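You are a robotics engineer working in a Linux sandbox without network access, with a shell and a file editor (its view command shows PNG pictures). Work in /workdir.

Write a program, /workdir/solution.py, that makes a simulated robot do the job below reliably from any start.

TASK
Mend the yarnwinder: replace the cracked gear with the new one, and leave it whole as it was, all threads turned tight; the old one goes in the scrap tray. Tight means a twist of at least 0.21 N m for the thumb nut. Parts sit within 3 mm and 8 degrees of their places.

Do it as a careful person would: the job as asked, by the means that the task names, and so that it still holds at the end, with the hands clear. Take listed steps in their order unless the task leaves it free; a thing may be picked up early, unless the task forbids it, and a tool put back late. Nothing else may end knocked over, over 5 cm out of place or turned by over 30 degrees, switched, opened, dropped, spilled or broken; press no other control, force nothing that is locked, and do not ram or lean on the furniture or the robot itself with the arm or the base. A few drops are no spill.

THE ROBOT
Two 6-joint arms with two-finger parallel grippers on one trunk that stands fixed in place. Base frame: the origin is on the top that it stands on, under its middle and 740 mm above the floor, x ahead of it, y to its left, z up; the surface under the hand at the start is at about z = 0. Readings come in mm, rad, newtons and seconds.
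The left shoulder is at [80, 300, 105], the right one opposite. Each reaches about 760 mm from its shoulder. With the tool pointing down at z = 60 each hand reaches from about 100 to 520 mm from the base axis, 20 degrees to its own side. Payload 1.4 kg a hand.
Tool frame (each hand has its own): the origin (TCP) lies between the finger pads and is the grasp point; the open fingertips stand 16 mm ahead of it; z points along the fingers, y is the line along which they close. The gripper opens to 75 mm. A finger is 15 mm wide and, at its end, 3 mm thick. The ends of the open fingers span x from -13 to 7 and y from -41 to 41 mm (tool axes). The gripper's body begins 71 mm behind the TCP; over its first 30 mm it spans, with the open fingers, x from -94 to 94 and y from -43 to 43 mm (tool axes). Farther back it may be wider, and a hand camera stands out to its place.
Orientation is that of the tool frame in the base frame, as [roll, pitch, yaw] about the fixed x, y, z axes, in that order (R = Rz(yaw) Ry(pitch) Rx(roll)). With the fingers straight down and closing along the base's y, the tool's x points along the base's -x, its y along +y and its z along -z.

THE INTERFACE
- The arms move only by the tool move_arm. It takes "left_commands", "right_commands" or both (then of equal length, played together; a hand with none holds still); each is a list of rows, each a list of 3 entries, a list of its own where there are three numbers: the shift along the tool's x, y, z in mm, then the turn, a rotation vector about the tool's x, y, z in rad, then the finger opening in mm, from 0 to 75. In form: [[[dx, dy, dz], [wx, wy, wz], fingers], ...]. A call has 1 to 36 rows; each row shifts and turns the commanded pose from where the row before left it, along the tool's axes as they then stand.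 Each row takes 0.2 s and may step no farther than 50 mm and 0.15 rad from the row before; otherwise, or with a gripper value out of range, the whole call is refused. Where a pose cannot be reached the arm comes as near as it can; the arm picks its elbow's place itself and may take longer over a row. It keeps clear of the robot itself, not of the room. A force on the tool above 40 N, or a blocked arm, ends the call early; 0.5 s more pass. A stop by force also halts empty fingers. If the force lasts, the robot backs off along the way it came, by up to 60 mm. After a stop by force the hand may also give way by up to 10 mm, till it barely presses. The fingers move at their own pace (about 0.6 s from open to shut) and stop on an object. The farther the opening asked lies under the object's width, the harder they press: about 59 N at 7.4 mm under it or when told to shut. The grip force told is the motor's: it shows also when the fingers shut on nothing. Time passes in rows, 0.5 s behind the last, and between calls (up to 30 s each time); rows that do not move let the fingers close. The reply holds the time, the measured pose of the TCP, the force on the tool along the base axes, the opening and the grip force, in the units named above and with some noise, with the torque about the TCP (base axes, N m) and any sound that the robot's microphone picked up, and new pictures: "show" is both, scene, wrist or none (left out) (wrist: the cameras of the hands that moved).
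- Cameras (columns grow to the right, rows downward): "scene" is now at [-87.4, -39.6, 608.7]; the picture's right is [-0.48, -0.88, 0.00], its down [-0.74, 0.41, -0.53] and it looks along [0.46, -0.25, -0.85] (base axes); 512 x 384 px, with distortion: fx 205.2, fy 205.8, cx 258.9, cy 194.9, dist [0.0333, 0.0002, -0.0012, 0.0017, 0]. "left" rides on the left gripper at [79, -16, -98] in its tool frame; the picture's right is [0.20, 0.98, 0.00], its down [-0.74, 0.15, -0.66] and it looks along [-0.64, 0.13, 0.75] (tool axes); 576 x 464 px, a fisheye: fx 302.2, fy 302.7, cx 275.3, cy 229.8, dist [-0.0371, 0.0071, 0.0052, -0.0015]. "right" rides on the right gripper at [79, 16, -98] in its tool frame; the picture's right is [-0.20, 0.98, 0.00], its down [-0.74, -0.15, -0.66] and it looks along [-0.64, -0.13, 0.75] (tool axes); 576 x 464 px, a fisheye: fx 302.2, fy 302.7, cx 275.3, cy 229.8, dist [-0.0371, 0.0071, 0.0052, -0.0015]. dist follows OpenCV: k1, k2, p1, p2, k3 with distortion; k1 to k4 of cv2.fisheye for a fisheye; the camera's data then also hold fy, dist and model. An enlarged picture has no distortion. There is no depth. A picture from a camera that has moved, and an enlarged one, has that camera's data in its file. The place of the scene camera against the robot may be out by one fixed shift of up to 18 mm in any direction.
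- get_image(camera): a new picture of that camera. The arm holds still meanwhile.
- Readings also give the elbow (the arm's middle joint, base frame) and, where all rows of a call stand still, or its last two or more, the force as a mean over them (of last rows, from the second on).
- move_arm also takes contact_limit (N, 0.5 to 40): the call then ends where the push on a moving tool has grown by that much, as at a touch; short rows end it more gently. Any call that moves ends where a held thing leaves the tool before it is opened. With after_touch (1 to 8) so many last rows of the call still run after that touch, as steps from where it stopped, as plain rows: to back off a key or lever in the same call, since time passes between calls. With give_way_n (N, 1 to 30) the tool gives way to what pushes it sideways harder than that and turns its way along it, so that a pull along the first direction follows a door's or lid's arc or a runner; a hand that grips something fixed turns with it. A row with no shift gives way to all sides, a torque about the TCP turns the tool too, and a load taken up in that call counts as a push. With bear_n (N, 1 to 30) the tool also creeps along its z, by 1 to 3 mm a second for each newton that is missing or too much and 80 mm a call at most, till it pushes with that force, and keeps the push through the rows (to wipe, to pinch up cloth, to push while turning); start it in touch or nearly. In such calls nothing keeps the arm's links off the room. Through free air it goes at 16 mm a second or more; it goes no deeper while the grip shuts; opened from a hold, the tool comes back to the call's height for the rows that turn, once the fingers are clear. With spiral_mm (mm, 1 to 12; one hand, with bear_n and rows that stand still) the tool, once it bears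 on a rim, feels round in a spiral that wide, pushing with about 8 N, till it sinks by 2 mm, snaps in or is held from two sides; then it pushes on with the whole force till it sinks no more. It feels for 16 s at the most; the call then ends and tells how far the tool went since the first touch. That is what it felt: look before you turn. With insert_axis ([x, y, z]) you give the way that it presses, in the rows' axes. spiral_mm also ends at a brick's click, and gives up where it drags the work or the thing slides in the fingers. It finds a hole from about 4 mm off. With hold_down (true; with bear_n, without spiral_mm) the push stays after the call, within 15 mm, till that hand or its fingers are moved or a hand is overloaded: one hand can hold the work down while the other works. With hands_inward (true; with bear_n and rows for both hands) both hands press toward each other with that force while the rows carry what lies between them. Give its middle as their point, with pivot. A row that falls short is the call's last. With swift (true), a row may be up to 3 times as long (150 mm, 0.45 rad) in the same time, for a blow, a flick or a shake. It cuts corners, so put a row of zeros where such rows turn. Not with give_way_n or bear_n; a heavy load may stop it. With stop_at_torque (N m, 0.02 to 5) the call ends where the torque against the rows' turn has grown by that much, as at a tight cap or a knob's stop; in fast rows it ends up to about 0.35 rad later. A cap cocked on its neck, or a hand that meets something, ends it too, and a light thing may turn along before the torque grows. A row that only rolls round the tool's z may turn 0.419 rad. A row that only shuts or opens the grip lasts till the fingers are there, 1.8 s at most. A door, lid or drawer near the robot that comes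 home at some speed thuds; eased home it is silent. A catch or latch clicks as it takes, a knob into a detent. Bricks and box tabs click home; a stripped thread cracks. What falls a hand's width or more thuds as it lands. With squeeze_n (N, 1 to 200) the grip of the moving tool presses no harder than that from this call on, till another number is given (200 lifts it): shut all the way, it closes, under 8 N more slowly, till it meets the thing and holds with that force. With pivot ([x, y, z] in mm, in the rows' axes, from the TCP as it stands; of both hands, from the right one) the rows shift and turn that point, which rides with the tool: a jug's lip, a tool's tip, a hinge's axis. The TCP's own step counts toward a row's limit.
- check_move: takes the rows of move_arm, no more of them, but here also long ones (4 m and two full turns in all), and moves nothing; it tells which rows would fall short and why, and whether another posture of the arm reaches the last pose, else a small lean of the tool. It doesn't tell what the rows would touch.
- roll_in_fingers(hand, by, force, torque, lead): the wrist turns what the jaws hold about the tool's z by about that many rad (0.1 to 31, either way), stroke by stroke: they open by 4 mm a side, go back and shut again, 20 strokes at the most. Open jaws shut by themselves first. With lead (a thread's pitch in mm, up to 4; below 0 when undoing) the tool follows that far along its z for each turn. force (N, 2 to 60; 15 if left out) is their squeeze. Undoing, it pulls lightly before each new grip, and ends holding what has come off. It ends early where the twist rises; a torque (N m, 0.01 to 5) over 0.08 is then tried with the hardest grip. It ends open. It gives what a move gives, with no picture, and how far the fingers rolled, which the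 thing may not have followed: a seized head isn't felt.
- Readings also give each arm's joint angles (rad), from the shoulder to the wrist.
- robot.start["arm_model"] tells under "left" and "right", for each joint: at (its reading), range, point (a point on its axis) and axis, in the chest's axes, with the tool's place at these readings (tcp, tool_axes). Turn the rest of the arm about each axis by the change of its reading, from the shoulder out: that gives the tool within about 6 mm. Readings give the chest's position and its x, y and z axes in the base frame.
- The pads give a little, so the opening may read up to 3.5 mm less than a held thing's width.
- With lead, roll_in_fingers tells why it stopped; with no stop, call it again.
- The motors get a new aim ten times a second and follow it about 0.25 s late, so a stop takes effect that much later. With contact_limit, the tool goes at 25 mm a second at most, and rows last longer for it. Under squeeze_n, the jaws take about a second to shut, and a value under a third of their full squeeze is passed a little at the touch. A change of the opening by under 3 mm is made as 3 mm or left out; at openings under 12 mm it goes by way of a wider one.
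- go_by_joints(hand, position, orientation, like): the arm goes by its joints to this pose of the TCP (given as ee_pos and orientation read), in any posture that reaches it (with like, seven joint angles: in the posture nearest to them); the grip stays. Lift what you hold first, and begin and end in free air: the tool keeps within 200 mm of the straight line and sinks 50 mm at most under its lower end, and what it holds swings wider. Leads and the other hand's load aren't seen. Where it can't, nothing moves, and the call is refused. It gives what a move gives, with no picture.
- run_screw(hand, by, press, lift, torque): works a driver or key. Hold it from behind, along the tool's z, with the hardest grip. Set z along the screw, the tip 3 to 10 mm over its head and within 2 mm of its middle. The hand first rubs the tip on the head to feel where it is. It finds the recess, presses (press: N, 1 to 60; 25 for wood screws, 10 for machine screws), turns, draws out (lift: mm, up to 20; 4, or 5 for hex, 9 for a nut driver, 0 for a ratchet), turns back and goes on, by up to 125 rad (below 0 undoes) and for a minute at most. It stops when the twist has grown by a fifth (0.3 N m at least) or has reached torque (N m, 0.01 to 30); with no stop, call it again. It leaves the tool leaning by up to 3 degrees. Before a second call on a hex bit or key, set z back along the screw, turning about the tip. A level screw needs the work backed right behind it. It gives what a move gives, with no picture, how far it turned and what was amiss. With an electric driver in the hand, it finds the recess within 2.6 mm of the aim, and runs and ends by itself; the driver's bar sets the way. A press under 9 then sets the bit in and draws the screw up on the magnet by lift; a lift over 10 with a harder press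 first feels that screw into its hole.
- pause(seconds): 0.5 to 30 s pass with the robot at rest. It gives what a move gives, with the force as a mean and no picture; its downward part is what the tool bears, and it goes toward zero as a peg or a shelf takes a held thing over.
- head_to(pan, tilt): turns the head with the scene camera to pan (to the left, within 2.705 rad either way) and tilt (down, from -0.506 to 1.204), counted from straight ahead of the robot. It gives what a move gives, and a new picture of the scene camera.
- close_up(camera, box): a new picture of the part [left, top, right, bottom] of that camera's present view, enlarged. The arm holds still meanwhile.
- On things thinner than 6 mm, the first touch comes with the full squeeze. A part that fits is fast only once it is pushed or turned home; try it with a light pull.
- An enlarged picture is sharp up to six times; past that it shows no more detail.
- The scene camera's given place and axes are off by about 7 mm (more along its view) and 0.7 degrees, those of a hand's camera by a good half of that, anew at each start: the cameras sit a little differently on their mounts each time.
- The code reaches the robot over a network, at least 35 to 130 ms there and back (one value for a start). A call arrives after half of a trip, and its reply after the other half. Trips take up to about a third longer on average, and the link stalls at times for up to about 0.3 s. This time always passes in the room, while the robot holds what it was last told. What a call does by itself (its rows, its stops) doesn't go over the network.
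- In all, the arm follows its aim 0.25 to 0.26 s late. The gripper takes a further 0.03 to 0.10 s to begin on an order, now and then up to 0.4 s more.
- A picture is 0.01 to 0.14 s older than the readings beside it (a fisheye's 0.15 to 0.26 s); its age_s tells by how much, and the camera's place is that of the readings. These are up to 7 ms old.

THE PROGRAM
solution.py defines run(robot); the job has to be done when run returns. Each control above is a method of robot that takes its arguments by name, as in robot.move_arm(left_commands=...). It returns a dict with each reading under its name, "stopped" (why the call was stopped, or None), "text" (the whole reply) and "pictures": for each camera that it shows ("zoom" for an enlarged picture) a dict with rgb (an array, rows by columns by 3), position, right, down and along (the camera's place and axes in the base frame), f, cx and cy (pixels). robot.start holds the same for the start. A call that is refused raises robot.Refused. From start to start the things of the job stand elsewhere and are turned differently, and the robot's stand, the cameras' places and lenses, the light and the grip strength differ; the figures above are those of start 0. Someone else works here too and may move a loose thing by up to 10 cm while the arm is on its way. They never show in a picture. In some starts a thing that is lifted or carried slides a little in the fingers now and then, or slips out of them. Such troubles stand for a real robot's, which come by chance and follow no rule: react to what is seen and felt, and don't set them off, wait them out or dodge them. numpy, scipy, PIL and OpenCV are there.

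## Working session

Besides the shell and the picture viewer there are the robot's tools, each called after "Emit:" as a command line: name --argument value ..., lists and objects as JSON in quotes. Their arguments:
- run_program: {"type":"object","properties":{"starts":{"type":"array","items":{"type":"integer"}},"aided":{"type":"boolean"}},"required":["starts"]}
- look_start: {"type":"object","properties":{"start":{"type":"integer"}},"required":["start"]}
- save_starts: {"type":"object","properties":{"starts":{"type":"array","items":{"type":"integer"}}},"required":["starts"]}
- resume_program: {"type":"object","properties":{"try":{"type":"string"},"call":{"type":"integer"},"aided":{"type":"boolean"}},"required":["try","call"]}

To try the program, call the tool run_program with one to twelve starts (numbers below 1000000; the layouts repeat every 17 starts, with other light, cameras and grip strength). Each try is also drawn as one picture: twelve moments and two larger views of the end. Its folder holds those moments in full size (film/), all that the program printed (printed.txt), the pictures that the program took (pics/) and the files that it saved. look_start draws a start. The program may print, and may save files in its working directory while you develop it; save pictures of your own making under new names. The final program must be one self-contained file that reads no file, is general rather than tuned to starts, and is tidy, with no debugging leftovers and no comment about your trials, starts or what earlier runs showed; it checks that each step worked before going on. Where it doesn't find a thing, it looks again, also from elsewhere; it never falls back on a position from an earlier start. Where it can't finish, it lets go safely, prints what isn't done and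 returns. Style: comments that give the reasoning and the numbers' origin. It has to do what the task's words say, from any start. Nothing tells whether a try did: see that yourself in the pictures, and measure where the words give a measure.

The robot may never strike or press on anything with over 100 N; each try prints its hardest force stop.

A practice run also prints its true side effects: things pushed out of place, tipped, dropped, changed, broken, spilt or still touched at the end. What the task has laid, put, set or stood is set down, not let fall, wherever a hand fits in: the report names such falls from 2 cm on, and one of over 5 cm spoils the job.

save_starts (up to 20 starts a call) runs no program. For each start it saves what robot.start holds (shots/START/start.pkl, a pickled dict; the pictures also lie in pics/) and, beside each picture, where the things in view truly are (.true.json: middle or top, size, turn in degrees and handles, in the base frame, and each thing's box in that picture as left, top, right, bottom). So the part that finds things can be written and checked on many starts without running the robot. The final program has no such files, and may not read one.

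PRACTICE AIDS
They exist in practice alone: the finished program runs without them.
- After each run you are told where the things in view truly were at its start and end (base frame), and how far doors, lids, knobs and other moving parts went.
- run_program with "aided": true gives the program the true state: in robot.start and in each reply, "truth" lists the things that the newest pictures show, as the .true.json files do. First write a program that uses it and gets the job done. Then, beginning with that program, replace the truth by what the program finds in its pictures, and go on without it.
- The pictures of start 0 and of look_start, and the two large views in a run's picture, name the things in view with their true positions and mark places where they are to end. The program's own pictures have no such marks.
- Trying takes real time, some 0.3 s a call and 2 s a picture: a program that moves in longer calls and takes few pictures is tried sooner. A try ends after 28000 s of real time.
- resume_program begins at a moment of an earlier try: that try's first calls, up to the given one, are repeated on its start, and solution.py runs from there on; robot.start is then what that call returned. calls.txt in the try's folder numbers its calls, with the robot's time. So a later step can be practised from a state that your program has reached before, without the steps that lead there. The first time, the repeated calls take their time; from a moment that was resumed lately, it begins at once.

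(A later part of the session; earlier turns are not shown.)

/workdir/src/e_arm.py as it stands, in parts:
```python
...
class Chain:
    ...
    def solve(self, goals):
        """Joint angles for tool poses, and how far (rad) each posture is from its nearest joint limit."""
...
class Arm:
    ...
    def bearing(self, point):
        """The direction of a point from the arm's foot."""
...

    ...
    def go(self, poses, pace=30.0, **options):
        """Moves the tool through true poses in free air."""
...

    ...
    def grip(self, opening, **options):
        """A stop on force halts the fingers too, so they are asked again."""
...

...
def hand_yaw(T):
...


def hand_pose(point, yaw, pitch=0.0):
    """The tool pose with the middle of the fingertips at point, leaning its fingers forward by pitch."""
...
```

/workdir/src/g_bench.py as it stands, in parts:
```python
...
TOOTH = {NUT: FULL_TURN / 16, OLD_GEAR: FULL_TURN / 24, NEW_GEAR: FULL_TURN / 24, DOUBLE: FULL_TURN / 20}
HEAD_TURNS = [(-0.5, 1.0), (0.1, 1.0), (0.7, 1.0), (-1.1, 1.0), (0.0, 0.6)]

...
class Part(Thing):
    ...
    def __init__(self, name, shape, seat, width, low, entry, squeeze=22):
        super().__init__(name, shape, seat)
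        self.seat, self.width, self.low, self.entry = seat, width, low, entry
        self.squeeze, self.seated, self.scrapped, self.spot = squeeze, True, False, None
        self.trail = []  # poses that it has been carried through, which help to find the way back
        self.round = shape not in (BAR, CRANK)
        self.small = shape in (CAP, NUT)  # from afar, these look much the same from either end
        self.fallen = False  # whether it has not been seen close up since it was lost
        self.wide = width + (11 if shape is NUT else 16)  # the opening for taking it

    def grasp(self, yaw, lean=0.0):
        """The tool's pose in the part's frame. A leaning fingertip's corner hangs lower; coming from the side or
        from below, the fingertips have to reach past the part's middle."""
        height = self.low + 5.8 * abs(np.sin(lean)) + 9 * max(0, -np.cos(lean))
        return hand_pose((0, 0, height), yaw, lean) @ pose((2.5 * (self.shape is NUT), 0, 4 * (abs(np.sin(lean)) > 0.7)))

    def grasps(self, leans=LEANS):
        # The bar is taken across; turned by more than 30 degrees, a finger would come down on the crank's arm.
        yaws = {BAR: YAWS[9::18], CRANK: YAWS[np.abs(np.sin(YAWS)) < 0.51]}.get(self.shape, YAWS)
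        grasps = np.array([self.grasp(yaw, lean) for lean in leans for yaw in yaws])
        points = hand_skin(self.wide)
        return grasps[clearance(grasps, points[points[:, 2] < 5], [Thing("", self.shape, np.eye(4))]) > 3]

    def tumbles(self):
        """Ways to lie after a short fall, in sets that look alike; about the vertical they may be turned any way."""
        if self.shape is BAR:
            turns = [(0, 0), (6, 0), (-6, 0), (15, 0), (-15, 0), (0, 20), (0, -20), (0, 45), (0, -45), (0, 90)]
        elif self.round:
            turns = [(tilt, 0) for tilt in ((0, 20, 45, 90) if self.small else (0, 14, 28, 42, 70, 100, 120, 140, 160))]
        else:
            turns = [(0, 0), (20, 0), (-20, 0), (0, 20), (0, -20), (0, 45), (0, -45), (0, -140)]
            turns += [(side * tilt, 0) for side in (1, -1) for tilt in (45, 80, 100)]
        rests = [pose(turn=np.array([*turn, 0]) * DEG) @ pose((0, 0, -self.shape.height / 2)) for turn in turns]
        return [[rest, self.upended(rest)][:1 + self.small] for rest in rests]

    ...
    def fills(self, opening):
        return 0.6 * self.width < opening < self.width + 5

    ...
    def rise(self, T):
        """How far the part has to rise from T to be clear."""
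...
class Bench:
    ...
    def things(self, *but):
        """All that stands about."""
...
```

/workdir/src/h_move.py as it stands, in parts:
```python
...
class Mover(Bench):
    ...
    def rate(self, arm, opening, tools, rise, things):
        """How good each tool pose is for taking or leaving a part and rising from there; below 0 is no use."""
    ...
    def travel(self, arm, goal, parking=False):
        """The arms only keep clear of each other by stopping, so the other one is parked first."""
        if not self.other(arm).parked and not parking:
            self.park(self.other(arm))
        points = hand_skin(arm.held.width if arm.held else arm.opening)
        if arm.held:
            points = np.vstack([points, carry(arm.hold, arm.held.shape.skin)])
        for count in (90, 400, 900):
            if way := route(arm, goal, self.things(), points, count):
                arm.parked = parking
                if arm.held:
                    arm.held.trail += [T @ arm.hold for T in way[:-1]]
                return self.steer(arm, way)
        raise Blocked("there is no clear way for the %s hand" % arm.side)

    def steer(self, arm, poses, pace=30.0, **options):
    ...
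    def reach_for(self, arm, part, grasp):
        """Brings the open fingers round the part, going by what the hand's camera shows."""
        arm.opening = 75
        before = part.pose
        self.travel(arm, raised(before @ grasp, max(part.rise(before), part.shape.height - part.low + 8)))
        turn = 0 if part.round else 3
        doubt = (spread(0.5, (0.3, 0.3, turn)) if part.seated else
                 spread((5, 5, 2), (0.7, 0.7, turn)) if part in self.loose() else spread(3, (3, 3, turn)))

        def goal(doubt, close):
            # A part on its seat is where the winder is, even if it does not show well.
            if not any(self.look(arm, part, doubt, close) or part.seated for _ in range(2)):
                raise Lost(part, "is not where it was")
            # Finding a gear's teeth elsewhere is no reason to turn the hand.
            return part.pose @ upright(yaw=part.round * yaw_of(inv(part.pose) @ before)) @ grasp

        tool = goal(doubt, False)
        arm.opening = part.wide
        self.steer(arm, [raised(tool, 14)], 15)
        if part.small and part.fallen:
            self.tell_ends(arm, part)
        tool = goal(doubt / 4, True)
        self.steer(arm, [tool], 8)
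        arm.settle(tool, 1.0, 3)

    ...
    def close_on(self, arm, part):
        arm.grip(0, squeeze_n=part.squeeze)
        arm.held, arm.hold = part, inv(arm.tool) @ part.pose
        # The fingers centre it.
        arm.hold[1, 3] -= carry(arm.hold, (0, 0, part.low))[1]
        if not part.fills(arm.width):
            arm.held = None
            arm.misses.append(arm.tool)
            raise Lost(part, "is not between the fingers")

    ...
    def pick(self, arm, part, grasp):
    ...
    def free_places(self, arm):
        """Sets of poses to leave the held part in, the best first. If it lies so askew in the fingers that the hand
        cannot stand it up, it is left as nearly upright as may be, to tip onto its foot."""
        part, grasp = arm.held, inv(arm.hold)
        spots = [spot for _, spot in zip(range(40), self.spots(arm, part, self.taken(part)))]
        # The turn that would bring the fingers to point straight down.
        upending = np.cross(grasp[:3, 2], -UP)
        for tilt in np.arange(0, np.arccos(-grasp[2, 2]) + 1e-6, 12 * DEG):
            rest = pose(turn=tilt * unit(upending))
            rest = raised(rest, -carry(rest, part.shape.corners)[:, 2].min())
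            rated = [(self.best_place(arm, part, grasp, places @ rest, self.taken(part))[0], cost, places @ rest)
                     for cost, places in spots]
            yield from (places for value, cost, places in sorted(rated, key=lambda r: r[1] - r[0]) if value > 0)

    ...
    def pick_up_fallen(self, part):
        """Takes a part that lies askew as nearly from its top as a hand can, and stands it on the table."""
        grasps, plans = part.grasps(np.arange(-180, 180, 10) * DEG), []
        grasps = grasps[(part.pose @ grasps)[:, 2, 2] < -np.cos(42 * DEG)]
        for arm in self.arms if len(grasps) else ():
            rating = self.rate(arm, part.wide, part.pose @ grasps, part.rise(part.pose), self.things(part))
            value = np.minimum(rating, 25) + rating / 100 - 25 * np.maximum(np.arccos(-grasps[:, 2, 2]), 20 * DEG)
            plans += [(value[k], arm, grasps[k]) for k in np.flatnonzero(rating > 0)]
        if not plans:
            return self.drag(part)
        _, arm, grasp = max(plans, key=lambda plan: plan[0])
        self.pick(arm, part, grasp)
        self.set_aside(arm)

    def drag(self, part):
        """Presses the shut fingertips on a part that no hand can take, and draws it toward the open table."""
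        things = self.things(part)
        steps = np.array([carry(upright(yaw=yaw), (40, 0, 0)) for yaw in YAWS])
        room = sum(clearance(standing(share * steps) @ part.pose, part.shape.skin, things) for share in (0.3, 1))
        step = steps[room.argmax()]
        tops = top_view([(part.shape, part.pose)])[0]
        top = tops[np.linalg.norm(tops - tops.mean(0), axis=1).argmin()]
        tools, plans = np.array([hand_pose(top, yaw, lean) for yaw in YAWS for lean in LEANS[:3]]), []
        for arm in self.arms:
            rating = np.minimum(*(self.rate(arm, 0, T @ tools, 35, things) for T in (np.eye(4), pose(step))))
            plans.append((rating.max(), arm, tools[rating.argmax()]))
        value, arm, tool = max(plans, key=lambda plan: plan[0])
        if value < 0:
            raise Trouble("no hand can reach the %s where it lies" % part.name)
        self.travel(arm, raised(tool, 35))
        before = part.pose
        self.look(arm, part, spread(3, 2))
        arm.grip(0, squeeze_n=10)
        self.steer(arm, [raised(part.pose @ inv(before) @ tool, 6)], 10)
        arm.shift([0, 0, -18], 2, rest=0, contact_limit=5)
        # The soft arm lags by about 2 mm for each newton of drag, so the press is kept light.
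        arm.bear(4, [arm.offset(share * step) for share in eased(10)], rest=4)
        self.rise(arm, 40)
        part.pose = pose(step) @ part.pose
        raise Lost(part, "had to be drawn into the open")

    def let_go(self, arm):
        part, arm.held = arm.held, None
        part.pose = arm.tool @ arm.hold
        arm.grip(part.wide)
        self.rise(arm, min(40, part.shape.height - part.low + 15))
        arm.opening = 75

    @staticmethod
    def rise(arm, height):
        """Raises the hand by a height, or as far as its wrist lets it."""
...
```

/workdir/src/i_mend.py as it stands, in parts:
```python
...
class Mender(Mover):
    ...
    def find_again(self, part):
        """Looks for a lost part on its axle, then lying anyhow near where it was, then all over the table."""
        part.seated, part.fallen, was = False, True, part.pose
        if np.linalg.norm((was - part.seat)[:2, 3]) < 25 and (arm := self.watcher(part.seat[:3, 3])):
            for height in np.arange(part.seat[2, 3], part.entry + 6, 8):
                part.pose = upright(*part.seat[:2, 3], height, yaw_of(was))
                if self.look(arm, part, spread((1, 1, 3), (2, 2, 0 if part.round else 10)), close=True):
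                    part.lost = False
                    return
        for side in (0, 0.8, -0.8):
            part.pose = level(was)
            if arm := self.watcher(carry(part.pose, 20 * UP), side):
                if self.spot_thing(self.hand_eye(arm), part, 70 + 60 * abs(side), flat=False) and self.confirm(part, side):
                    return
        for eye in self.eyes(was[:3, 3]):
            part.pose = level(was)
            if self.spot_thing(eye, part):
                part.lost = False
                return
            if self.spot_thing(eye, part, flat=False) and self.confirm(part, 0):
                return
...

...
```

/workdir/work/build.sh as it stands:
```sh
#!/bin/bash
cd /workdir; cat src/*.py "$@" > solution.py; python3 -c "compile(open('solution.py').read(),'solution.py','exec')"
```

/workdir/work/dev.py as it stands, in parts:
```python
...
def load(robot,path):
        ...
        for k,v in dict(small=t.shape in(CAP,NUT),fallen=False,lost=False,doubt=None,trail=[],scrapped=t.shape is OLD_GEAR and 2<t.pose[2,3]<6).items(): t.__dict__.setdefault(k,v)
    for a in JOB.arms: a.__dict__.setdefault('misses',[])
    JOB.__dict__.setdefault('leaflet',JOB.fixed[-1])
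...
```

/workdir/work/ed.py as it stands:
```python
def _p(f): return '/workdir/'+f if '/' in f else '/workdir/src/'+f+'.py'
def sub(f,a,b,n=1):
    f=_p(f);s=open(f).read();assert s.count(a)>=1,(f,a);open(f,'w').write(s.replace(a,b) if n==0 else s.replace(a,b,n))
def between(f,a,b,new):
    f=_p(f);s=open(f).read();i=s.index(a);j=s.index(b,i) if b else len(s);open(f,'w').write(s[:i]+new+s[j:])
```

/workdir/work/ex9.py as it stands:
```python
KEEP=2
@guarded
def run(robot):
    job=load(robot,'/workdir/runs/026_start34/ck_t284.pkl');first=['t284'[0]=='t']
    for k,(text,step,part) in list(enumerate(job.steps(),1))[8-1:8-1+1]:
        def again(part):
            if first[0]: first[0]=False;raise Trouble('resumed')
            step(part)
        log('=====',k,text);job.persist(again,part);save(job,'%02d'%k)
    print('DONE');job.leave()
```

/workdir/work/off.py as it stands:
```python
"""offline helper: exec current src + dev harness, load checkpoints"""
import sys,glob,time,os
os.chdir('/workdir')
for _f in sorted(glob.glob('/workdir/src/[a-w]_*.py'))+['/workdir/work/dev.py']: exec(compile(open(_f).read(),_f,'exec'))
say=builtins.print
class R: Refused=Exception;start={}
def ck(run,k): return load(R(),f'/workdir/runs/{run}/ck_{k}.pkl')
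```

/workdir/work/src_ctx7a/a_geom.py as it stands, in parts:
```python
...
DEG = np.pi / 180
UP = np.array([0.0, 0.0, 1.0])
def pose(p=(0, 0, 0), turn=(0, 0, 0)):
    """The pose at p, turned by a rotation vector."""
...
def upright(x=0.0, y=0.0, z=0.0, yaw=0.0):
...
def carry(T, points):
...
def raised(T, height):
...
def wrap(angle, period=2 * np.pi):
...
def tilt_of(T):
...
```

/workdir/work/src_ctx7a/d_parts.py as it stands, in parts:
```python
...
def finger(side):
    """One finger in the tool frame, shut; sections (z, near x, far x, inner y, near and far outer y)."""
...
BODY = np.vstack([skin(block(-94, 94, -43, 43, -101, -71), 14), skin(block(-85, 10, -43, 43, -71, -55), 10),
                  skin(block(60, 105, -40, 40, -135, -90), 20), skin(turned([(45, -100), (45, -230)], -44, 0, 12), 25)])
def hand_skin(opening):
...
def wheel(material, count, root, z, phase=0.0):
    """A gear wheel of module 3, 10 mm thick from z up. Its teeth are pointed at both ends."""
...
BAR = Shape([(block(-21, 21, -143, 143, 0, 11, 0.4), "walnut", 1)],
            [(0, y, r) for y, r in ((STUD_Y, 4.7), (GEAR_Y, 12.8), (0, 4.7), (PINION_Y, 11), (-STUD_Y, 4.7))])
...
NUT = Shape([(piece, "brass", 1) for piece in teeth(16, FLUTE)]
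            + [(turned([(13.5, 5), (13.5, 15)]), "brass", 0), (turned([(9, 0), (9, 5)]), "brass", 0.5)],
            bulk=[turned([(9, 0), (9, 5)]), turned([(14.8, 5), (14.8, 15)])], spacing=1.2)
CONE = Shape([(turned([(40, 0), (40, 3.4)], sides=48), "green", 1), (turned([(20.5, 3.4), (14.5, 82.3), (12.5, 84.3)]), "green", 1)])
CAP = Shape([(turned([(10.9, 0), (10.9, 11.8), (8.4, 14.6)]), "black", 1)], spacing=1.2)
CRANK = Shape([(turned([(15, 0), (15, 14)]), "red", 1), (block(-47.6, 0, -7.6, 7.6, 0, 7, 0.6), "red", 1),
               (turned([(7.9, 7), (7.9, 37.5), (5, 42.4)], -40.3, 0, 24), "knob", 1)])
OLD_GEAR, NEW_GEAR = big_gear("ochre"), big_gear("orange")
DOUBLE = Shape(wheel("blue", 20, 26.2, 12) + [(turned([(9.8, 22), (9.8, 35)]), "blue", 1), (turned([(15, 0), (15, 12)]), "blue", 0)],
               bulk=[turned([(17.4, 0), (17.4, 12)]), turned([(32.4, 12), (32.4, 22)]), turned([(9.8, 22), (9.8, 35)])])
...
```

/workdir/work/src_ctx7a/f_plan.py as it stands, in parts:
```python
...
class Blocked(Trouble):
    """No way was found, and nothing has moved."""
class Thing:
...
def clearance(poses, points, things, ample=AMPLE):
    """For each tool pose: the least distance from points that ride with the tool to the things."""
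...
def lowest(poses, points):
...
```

```bash
cd /workdir; grep -n "\.width\|\.wide\|\.low" src/[f-i]*.py | grep -v "arm.width\|self.width" | cut -c1-170; python3 - <<'E'
import sys;sys.path.insert(0,'work')
from ed import *
sub('g_bench',"""HEAD_TURNS =""","""# Where else a fallen part can be taken, as (x, z, width): across something round, and by the faces of its wheel.
KNOBS = {OLD_GEAR: [(0, 44, 24)], NEW_GEAR: [(0, 44, 24)], DOUBLE: [(0, 5, 33)], CONE: [(0, 58, 32.5)], CRANK: [(-40.3, 26, 15.8)]}
RIMS = {OLD_GEAR: (23, 5, 10), NEW_GEAR: (23, 5, 10), DOUBLE: (21, 17, 10), CONE: (25, 1.7, 3.4)}
HEAD_TURNS =""")
between('g_bench','        self.seat, self.width, self.low, self.entry','    def grasp(self, yaw, lean=0.0):','''        self.seat, self.low, self.entry = seat, low, entry
        self.handle = self.usual = (0, low, width)  # where it is being taken, as (x, z, width)
        self.squeeze, self.seated, self.scrapped, self.spot = squeeze, True, False, None
        self.trail = []  # poses that it has been carried through, which help to find the way back
        self.round = shape not in (BAR, CRANK)
        self.small = shape in (CAP, NUT)  # from afar, these look much the same from either end
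        self.fallen = False  # whether it has not been seen close up since it was lost

    @property
    def width(self):
        return self.handle[2]

    @property
    def wide(self):
        """The opening for taking it."""
        return self.width + (11 if self.shape is NUT else 16)

''')
between('g_bench','        grasps = np.array([self.grasp(yaw, lean) for lean in leans','    def tumbles(self):','''        return self.roomy([self.grasp(yaw, lean) for lean in leans for yaw in yaws])

    def roomy(self, grasps):
        """Those of the grasps in which the open hand is clear of the part itself."""
        grasps, points = np.array(grasps), hand_skin(self.wide)
        return grasps[clearance(grasps, points[points[:, 2] < 5], [Thing("", self.shape, np.eye(4))]) > 3]

    def handles(self):
        """Makes each place where the fallen part can be taken its handle in turn, and gives the grasps there."""
        leans = np.arange(-180, 180, 10) * DEG
        self.handle = self.usual
        yield self.grasps(leans)
        for x, z, width in KNOBS.get(self.shape, ()):
            self.handle = x, z, width
            yield self.roomy([hand_pose((x, 0, z), yaw, lean) @ pose((0, 0, 4)) for lean in leans for yaw in YAWS])
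        if self.shape in RIMS:
            x, z, _ = self.handle = RIMS[self.shape]
            yield self.roomy([upright(yaw=yaw) @ pose((x, 0, z), (0, 90 * DEG, 0)) @ hand_pose((0, 0, 0), side * 90 * DEG)
                              for yaw in YAWS for side in (1, -1)])
        self.handle = self.usual

''')
sub('g_bench',"return 0.6 * self.width < opening < self.width + 5","return 0.6 * self.width - 1 < opening < self.width + 5")
sub('h_move',"""        arm.hold[1, 3] -= carry(arm.hold, (0, 0, part.low))[1]
""","""        arm.hold[1, 3] -= carry(arm.hold, (0 if part.round else part.handle[0], 0, part.handle[1]))[1]
""")
between('h_move','        grasps, plans = part.grasps(np.arange(-180','        if not plans:\n            return self.drag','''        plans = []
        for grasps in part.handles():
            grasps = grasps[(part.pose @ grasps)[:, 2, 2] < -np.cos(55 * DEG)]
            for arm in self.arms if len(grasps) else ():
                rating = self.rate(arm, part.wide, part.pose @ grasps, part.rise(part.pose), self.things(part))
                askew = np.maximum(np.arccos(-grasps[:, 2, 2]), 20 * DEG)
                value = np.minimum(rating, 25) + rating / 100 - 25 * askew + 3 * (part.handle == part.usual)
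                plans += [(value[k], arm, part.handle, grasps[k]) for k in np.flatnonzero(rating > 0)]
''')
sub('h_move',"        _, arm, grasp = max(plans, key=lambda plan: plan[0])\n        self.pick(arm, part, grasp)","        _, arm, part.handle, grasp = max(plans, key=lambda plan: plan[0])\n        self.pick(arm, part, grasp)")
sub('h_move',"""        arm.opening = 75
        before = part.pose
        self.travel(arm, raised(before @ grasp, max(part.rise(before), part.shape.height - part.low + 8)))
""","""        arm.opening = 75
        before = part.pose
        # A part that lies tilted may overhang its handle, so the hand comes in along its fingers.
        tilted = tilt_of(before) > 20 * DEG
        way = -(before @ grasp)[:3, 2] if tilted else UP
        distance = 35 if tilted else max(part.rise(before), part.shape.height - part.low + 8)
        self.travel(arm, pose(distance * way) @ before @ grasp)
""")
sub('h_move',"self.steer(arm, [raised(tool, 14)], 15)","self.steer(arm, [pose((20 if tilted else 14) * way) @ tool], 15)")
sub('h_move',"""        arm.grip(part.wide)
        self.rise(arm, min(40""","""        arm.grip(part.wide)
        part.handle = part.usual
        if tilt_of(part.pose) > 15 * DEG:
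            # It may have tipped onto a finger.
            arm.go([arm.tool @ pose((0, 0, -25))], 5)
        self.rise(arm, min(40""")
sub('i_mend',"part.seated, part.fallen, was = False, True, part.pose","part.seated, part.fallen, part.handle, was = False, True, part.usual, part.pose")
sub('h_move',"np.arccos(-grasp[2, 2]) + 1e-6, 12 * DEG)","np.arccos(-grasp[2, 2]) + 1e-6, 9 * DEG)")
sub('h_move',"part.shape.skin, things) for share in (0.3, 1))","part.shape.skin, things, 80.0) for share in (0.3, 1))")
sub('h_move',"""        raise Blocked("there is no""","""        arm.misses.append(goal)
        raise Blocked("there is no""")
sub('work/dev.py',"    for a in JOB.arms: a.__dict__.setdefault('misses',[])","""    for t in JOB.parts.values():
        if 'handle' not in t.__dict__: t.handle=t.usual=(0,t.low,t.__dict__['width'])
    for a in JOB.arms: a.__dict__.setdefault('misses',[])""")
E
cat > work/t18.py <<'E'
exec(open('/workdir/work/off.py').read())
job=ck('028_start34','t334');part=job.parts['cracked gear'];T2=part.pose.copy()
job0=ck('028_start34','t312');T1=job0.parts['cracked gear'].pose.copy();T1[0,3]+=40
for T in (T1,T2):
    for g in part.handles():
        tools=T@g
        k=tools[:,2,2]<-np.cos(55*DEG);n=len(g);g,tools=g[k],tools[k]
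        for arm in job.arms:
            r=job.rate(arm,part.wide,tools,30,job.things(part))
            pts=hand_skin(part.wide);room=clearance(tools,pts,job.things(part));lo=lowest(tools,pts);lb=lowest(tools,BODY)
            j=arm.chain.solve(tools)[1];sw=np.abs(wrap(hand_yaw(tools)-arm.bearing(T[:3,3])))/DEG
            good=(room>3)&(lo>-2)&(lb>8)
            say(part.handle,arm.side,n,len(g),'clear',good.sum(),'joints',(good&(j>0.04)).sum(),'swing',(good&(j>0.04)&(sw<115)).sum(),'rated',(r>0).sum(),[(int(np.arccos(-g[i,2,2])/DEG),int(np.arccos(-tools[i,2,2])/DEG),int(r[i])) for i in np.argsort(-r)[:5] if r[i]>0])
E
python3 work/t18.py
```

```text
src/g_bench.py:31:        self.wide = width + (11 if shape is NUT else 16)  # the opening for taking it
src/g_bench.py:36:        height = self.low + 5.8 * abs(np.sin(lean)) + 9 * max(0, -np.cos(lean))
src/g_bench.py:43:        points = hand_skin(self.wide)
src/h_move.py:31:        rating = self.rate(arm, part.wide, places @ grasp, part.rise(places[0]), things)
src/h_move.py:37:        first = self.rate(arm, part.wide, start @ grasps, part.rise(start), things)
src/h_move.py:99:        points = hand_skin(arm.held.width if arm.held else arm.opening)
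src/h_move.py:183:        self.travel(arm, raised(before @ grasp, max(part.rise(before), part.shape.height - part.low + 8)))
src/h_move.py:196:        arm.opening = part.wide
src/h_move.py:219:        arm.hold[1, 3] -= carry(arm.hold, (0, 0, part.low))[1]
src/h_move.py:307:            rating = self.rate(arm, part.wide, part.pose @ grasps, part.rise(part.pose), self.things(part))
src/h_move.py:346:        arm.grip(part.wide)
src/h_move.py:347:        self.rise(arm, min(40, part.shape.height - part.low + 15))
src/i_mend.py:37:        new, tray = Part("new gear", NEW_GEAR, old.seat, old.width, old.low, old.entry), Thing("scrap tray", TRAY, self.base.pose)
src/i_mend.py:83:            if self.lower(arm, part, rests):
src/i_mend.py:122:            if self.rate(arm, arm.held.wide, tool[None], 0, self.things())[0] > 0 and clearance(
src/i_mend.py:187:            rating = self.rate(arm, nut.wide, tools, nut.rise(nut.seat), self.things(nut))
src/i_mend.py:207:        arm.opening = nut.wide
src/i_mend.py:237:            self.stroke(arm, [nut.width - 7] + self.swing(arm, nut, first, last, risen, PITCH), squeeze_n=200)
src/i_mend.py:248:            self.stroke(arm, [nut.wide] + self.swing(arm, nut, last, first, risen))
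src/i_mend.py:260:                self.stroke(arm, [nut.width - 7] + self.swing(arm, nut, first, last, height - 1.5, PITCH), squeeze_n=200)
src/i_mend.py:262:                arm.grip(nut.width - 7, squeeze_n=200)
src/i_mend.py:268:            self.stroke(arm, [nut.wide] + self.swing(arm, nut, hand_yaw(arm.tool), first, height))
src/i_mend.py:273:        arm.grip(nut.wide)
(0, 28, 24) right 720 42 clear 5 joints 0 swing 0 rated 0 []
(0, 28, 24) left 720 42 clear 5 joints 0 swing 0 rated 0 []
(0, 44, 24) right 756 42 clear 6 joints 0 swing 0 rated 0 []
(0, 44, 24) left 756 42 clear 6 joints 0 swing 0 rated 0 []
(23, 5, 10) right 72 14 clear 0 joints 0 swing 0 rated 0 []
(23, 5, 10) left 72 14 clear 0 joints 0 swing 0 rated 0 []
(0, 28, 24) right 720 64 clear 0 joints 0 swing 0 rated 0 []
(0, 28, 24) left 720 64 clear 0 joints 0 swing 0 rated 0 []
(0, 44, 24) right 756 72 clear 0 joints 0 swing 0 rated 0 []
(0, 44, 24) left 756 72 clear 0 joints 0 swing 0 rated 0 []
(23, 5, 10) right 72 20 clear 3 joints 2 swing 2 rated 0 []
(23, 5, 10) left 72 20 clear 3 joints 3 swing 3 rated 1 [(90, 34, 28)]
```

```bash
cd /workdir; work/res.sh 026_start34 t284 8 1
```

```text
(no output)
```

Emit:
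resume_program --try "026_start34" --call 284 --aided true

```text
start 34: the program ran to its end; ended at 742 s after 125 calls; force stops 0; side effects: cw worn was dropped, not set down; picture: runs/029_start34/film.png
truly, at the start (base frame, mm): new gear middle [169.0, 28.0, 32.0], turned -160.0 degrees; double gear middle [270.0, -130.0, 38.0], turned -90.0 degrees; bridge bar middle [270.0, -130.0, 62.0], turned -90.0 degrees; crank middle [253.0, -78.0, 91.0], turned -90.0 degrees; yarn cone middle [270.0, -175.0, 112.0], turned -90.0 degrees; thumb nut middle [270.0, -5.0, 74.0], turned -90.0 degrees; thumb nut middle [270.0, -255.0, 74.0], turned -90.0 degrees; axle cap middle [270.0, -78.0, 93.0], turned -90.0 degrees; cracked gear middle [270.0, -78.0, 52.0], turned -90.0 degrees; scrap top [310.0, -500.0, 4.0], turned -90.0 degrees; scrap tray middle [310.0, -500.0, 14.0], turned -90.0 degrees; leaflet middle [471.0, -117.0, 133.0], turned -99.0 degrees
truly, at the end (base frame, mm): new gear middle [169.0, 28.0, 32.0], turned -160.0 degrees; double gear middle [180.0, -433.0, 18.0], turned -150.0 degrees; cone pinion middle [270.0, -176.0, 52.0], turned -90.0 degrees; bridge bar middle [166.0, 132.0, 6.0], turned 180.0 degrees; crank middle [117.0, -55.0, 22.0], turned -67.0 degrees; yarn cone middle [145.0, -136.0, 43.0], turned -1.0 degrees; thumb nut middle [227.0, 73.0, 8.0], turned -46.0 degrees; axle cap middle [263.0, -371.0, 8.0], turned -150.0 degrees; cracked gear middle [111.0, -199.0, 22.0], turned 53.0 degrees; scrap top [310.0, -500.0, 4.0], turned -90.0 degrees; leaflet middle [471.0, -117.0, 133.0], turned -99.0 degrees; scrap tray middle [310.0, -500.0, 14.0], turned -90.0 degrees
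#285 Setback: resumed.
#312 Setback: the cracked gear had to be drawn into the open.
#340 Setback: the cracked gear had to be drawn into the open.
#385 Setback: the right arm did not get there: stopped in row 34 (right hand): the arm was blocked (arm near the robot's body); the commanded pose is now the measured one.
#388 Setback: the right arm did not get there: out of reach.
#391 Setback: the right arm did not get there: out of reach.
#394 Setback: the right arm did not get there: out of reach.
#397 Setback: the right arm did not get there: out of reach.
#400 Setback: the right arm did not get there: out of reach.
#403 Setback: the right arm did not get there: out of reach.
#406 Setback: the right arm did not get there: out of reach.
#409 Setback: the right arm did not get there: out of reach.
#409 FAILED Trouble('a step has failed 12 times')
```

```bash
cd /workdir; grep -v "fit[0-9]" runs/029_start34/log.txt | cut -c1-250 | sed -n 14,85p
```

```text
   FOUND cracked gear [ 221.8 -240.4   51.9] est-true [-0.7  0.5  0.4] yaw -126.1/117 tilt 137.4/137
   travel     #306 t563 r [ 215.5 -242.6  106.9] yaw -41 lean 10 r-c [-0.  -0.5  0.4  0.   0.1 -0.4] F [-0.  1.  2.] Mz -0.06 w 75.0
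      #307 cracked gear at [ 222.2 -240.6   52. ] est-true [-0.6  0.4  0.7] yaw -125.7/117 tilt 136.6/137
   touch      #310 t574 r [ 216.4 -242.7   66.1] yaw -40 lean 9 r-c [0. 0. 0. 0. 0. 0.] F [-2. -0.  1.] Mz 0.04 w 0.0
   bear       #311 t578 r [ 176.7 -242.8   60.8] yaw -40 lean 9 r-c [0. 0. 0. 0. 0. 0.] F [ 2. -0.  2.] Mz 0.01 w 0.0
PRINT Setback: the cracked gear had to be drawn into the open.
   TROUBLE    #312 t580 r [ 177.5 -242.4   99.6] yaw -40 lean 10 r-c [ 0.3  0.2 -0.5  0.1 -0.1 -0.1] F [-1. -0. -3.] Mz 0.05 w 0.0
   LOST cracked gear at [ 182. -241.   52.]
== checkpoint t312 call 312 t 580.4
   travel     #315 t589 r [ 196.2 -466.3  156.7] yaw -51 lean 10 r-c [-1.6  0.4  0.6 -0.2  0.3 -0.3] F [-1.  3. -2.] Mz -0.08 w 12.0
   travel     #316 t595 l [ 186.1 -141.5  152.6] yaw -97 lean 20 r-c [-0.4 -0.4  1.3 -0.2 -0.1  0.1] F [-2.  7. -4.] Mz 0.04 w 75.0
      #326 spot cracked gear by left: True [ 171.4 -247.6   37.5] est-true [ 1.  -0.4 -0.4] yaw -142.3/131 tilt 119.6/120
   travel     #327 t603 l [ 186.1 -120.3  140.7] yaw -105 lean 29 r-c [-0.8  0.8 -0.9  0.5  0.2  0. ] F [ 2. -5.  2.] Mz 0.01 w 75.0
      #329 cracked gear NOT at [ 171.4 -247.6   37.5] est-true [ 1.  -0.4 -0.4] yaw -142.3/131 tilt 119.6/120
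   travel     #330 t608 l [ 206.4 -129.2  145.4] yaw -114 lean 30 r-c [ 0.2 -0.7  1.2 -0.3 -0.2 -0. ] F [-4.  6. -4.] Mz 0.05 w 75.0
      #332 cracked gear at [ 170.3 -248.3   36.4] est-true [ 0.1 -1.2 -1.7] yaw -142.6/131 tilt 120.1/120
   FOUND cracked gear [ 170.3 -248.3   36.4] est-true [ 0.1 -1.2 -1.7] yaw -142.6/131 tilt 120.1/120
   travel     #333 t616 l [202.8 465.3 152.6] yaw 49 lean 9 r-c [ 1.  -0.8 -1.1 -0.2  0.2 -0.5] F [-2. -2. -2.] Mz -0.06 w 75.0
   travel     #334 t620 r [ 167.1 -247.2   97.1] yaw -49 lean 1 r-c [-0.2 -1.1  0.1 -0.2 -0.   0.2] F [1. 0. 2.] Mz 0.06 w 12.0
      #335 cracked gear at [ 170.8 -247.    36.9] est-true [ 0.2  0.3 -0.6] yaw -143.9/131 tilt 119.0/120
   touch      #338 t626 r [ 168.2 -243.3   50.9] yaw -50 lean 2 r-c [ 0.2  0.5  0.3  0.1 -0.1 -0.1] F [ 0. -0.  1.] Mz -0.06 w 0.0
   bear       #339 t630 r [ 147.1 -208.8   33.9] yaw -49 lean 2 r-c [0. 0. 0. 0. 0. 0.] F [ 2. -1.  2.] Mz 0.03 w 0.0
PRINT Setback: the cracked gear had to be drawn into the open.
   TROUBLE    #340 t633 r [ 148.4 -207.9   72.6] yaw -49 lean 2 r-c [ 0.5  0.4 -0.6  0.  -0.1 -0.1] F [-1. -1. -2.] Mz 0.06 w 0.0
   LOST cracked gear at [ 151. -212.   37.]
== checkpoint t340 call 340 t 632.9
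   travel     #343 t642 r [ 198.1 -468.8  154.8] yaw -51 lean 9 r-c [-0.9 -0.6 -0.1  0.1  0.4 -0.3] F [-1.  3. -2.] Mz -0.05 w 12.0
   travel     #344 t648 l [ 165.1 -112.3  147.9] yaw -99 lean 20 r-c [ 2.   0.1 -0.6 -0.1 -0.   0.4] F [-2.  6. -4.] Mz 0.03 w 75.0
   travel     #350 t655 l [ 150.3 -110.1  146.1] yaw -95 lean 19 r-c [ 0.1  0.8 -1.5  0.4  0.1 -0.3] F [ 2. -7.  3.] Mz -0.05 w 75.0
   travel     #356 t662 l [ 217.8 -110.5  131.4] yaw -125 lean 30 r-c [ 1.1 -0.3  0.5 -0.  -0.2  0.3] F [-4.  7. -3.] Mz 0.05 w 75.0
      #368 spot cracked gear by scene: False [ 150.8 -212.3    0. ] est-true [ 44.  -26.8  10. ] yaw -143.9/143 tilt 0.0/120
      #377 spot cracked gear by scene: True [ 127.9 -199.6   41.5] est-true [-3.9  2.   7.6] yaw -131.5/143 tilt 111.7/120
   travel     #378 t674 l [144.8 -99.6 165.7] yaw -109 lean 20 r-c [ 0.1 -0.9 -0.6 -0.2  0.1 -0.3] F [ 0. -0. -2.] Mz -0.09 w 75.0
      #380 cracked gear at [ 126.9 -211.8   27.1] est-true [-2.3 -7.  -7. ] yaw -144.3/143 tilt 112.2/120
   travel     #381 t678 l [ 160.3 -112.9  155.1] yaw -117 lean 20 r-c [ 0.4  0.3  0.9 -0.1 -0.1  0.3] F [-2.  7. -4.] Mz 0.05 w 75.0
      #383 cracked gear NOT at [ 126.9 -211.8   27.1] est-true [-2.3 -7.  -7. ] yaw -144.3/143 tilt 112.2/120
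   FOUND cracked gear [ 126.9 -211.8   27.1] est-true [-2.3 -7.  -7. ] yaw -144.3/143 tilt 112.2/120
   travel     #384 t686 l [201.9 465.3 155.6] yaw 49 lean 10 r-c [ 0.6 -0.8  0.1 -0.1  0.1 -0.4] F [-2. -2. -3.] Mz -0.06 w 75.0
      [385 move_arm] stopped in row 34 (right hand): the arm was blocked (arm near the robot's body); the commanded pose is now the measured one
PRINT Setback: the right arm did not get there: stopped in row 34 (right hand): the arm was blocked (arm near the robot's body); the commanded pose is now the measured one.
   TROUBLE    #385 t694 r [ 167.3 -229.5   89.2] yaw 105 lean 10 r-c [0. 0. 0. 0. 0. 0.] F [-1.  0. -2.] Mz -0.05 w 74.6
== checkpoint t385 call 385 t 694.3
      [388 move_arm] right hand out of reach, approached as far as the arm can: row 14 (row 14: the arm would meet the robot's body; short by 4.0 mm and 0.035 rad)
PRINT Setback: the right arm did not get there: out of reach.
   TROUBLE    #388 t703 r [ 119.9 -184.7   86.5] yaw 129 lean 17 r-c [0. 0. 0. 0. 0. 0.] F [2. 1. 2.] Mz 0.05 w 74.6
== checkpoint t388 call 388 t 702.8
      [391 move_arm] right hand out of reach, approached as far as the arm can: row 3 (row 3: the arm would meet the robot's body; short by 12.0 mm and 0.052 rad)
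PRINT Setback: the right arm did not get there: out of reach.
   TROUBLE    #391 t709 r [ 106.7 -182.8  107.4] yaw 133 lean 14 r-c [0. 0. 0. 0. 0. 0.] F [2. 1. 1.] Mz 0.11 w 74.6
== checkpoint t391 call 391 t 708.7
      [394 move_arm] right hand out of reach, approached as far as the arm can: row 2 (row 2: the arm would meet the robot's body; short by 6.0 mm and 0.035 rad)
PRINT Setback: the right arm did not get there: out of reach.
   TROUBLE    #394 t714 r [ 105.3 -182.8  112.9] yaw 134 lean 11 r-c [0. 0. 0. 0. 0. 0.] F [ 1. -0.  1.] Mz 0.02 w 74.6
== checkpoint t394 call 394 t 713.8
      [397 move_arm] right hand out of reach, approached as far as the arm can: row 3 (row 3: the arm would meet the robot's body; short by 14.0 mm and 0.087 rad)
PRINT Setback: the right arm did not get there: out of reach.
   TROUBLE    #397 t719 r [ 104.4 -181.8  104.8] yaw 134 lean 6 r-c [0. 0. 0. 0. 0. 0.] F [ 1. -1.  2.] Mz 0.07 w 74.6
== checkpoint t397 call 397 t 718.9
      [400 move_arm] right hand out of reach, approached as far as the arm can: row 3 (row 3: the arm would meet the robot's body; short by 15.0 mm and 0.07 rad)
PRINT Setback: the right arm did not get there: out of reach.
   TROUBLE    #400 t724 r [ 101.4 -181.5   94.5] yaw 135 lean 7 r-c [0. 0. 0. 0. 0. 0.] F [ 2. -0.  1.] Mz 0.03 w 74.6
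== checkpoint t400 call 400 t 724.5
      [403 move_arm] right hand out of reach, approached as far as the arm can: row 3 (row 3: the arm would meet the robot's body; short by 5.0 mm and 0.017 rad)
PRINT Setback: the right arm did not get there: out of reach.
   TROUBLE    #403 t730 r [  99.1 -181.5   73.2] yaw 136 lean 13 r-c [0. 0. 0. 0. 0. 0.] F [0. 0. 2.] Mz 0.05 w 74.6
== checkpoint t403 call 403 t 730.1
      [406 move_arm] right hand out of reach, approached as far as the arm can: row 3 (row 3: the arm would meet the robot's body; short by 7.0 mm and 0.0 rad)
PRINT Setback: the right arm did not get there: out of reach.
   TROUBLE    #406 t736 r [  98.8 -181.1   72.9] yaw 136 lean 14 r-c [0. 0. 0. 0. 0. 0.] F [ 1. -1.  1.] Mz 0.04 w 74.6
== checkpoint t406 call 406 t 736.1
      [409 move_arm] right hand out of reach, approached as far as the arm can: row 3 (row 3: the arm would meet the robot's body; short by 5.0 mm and 0.0 rad)
PRINT Setback: the right arm did not get there: out of reach.
```

```bash
cd /workdir; ls; wc -l src/*; cat work/build.sh; cat work/res.sh
```

```text
pics
runs
shots
solution.py
src
start0
work
   162 src/a_geom.py
   236 src/b_shape.py
   101 src/c_fit.py
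    82 src/d_parts.py
   273 src/e_arm.py
   203 src/f_find.py
    99 src/f_plan.py
   334 src/g_bench.py
   368 src/h_move.py
   415 src/i_mend.py
  2273 total
#!/bin/bash
cd /workdir; cat src/*.py "$@" > solution.py; python3 -c "compile(open('solution.py').read(),'solution.py','exec')"
#!/bin/bash
# res.sh RUN CK STEPNO COUNT : builds a solution that resumes at a checkpoint (CK t### = begins with recover); STEPNO as in '===== N'
cat > /workdir/work/ex9.py <<P
KEEP=2
@guarded
def run(robot):
    job=load(robot,'/workdir/runs/$1/ck_$2.pkl');first=['$2'[0]=='t']
    for k,(text,step,part) in list(enumerate(job.steps(),1))[$3-1:$3-1+$4]:
        def again(part):
            if first[0]: first[0]=False;raise Trouble('resumed')
            step(part)
        log('=====',k,text);job.persist(again,part);save(job,'%02d'%k)
    print('DONE');job.leave()
P
/workdir/work/build.sh work/dev.py work/ex9.py
```

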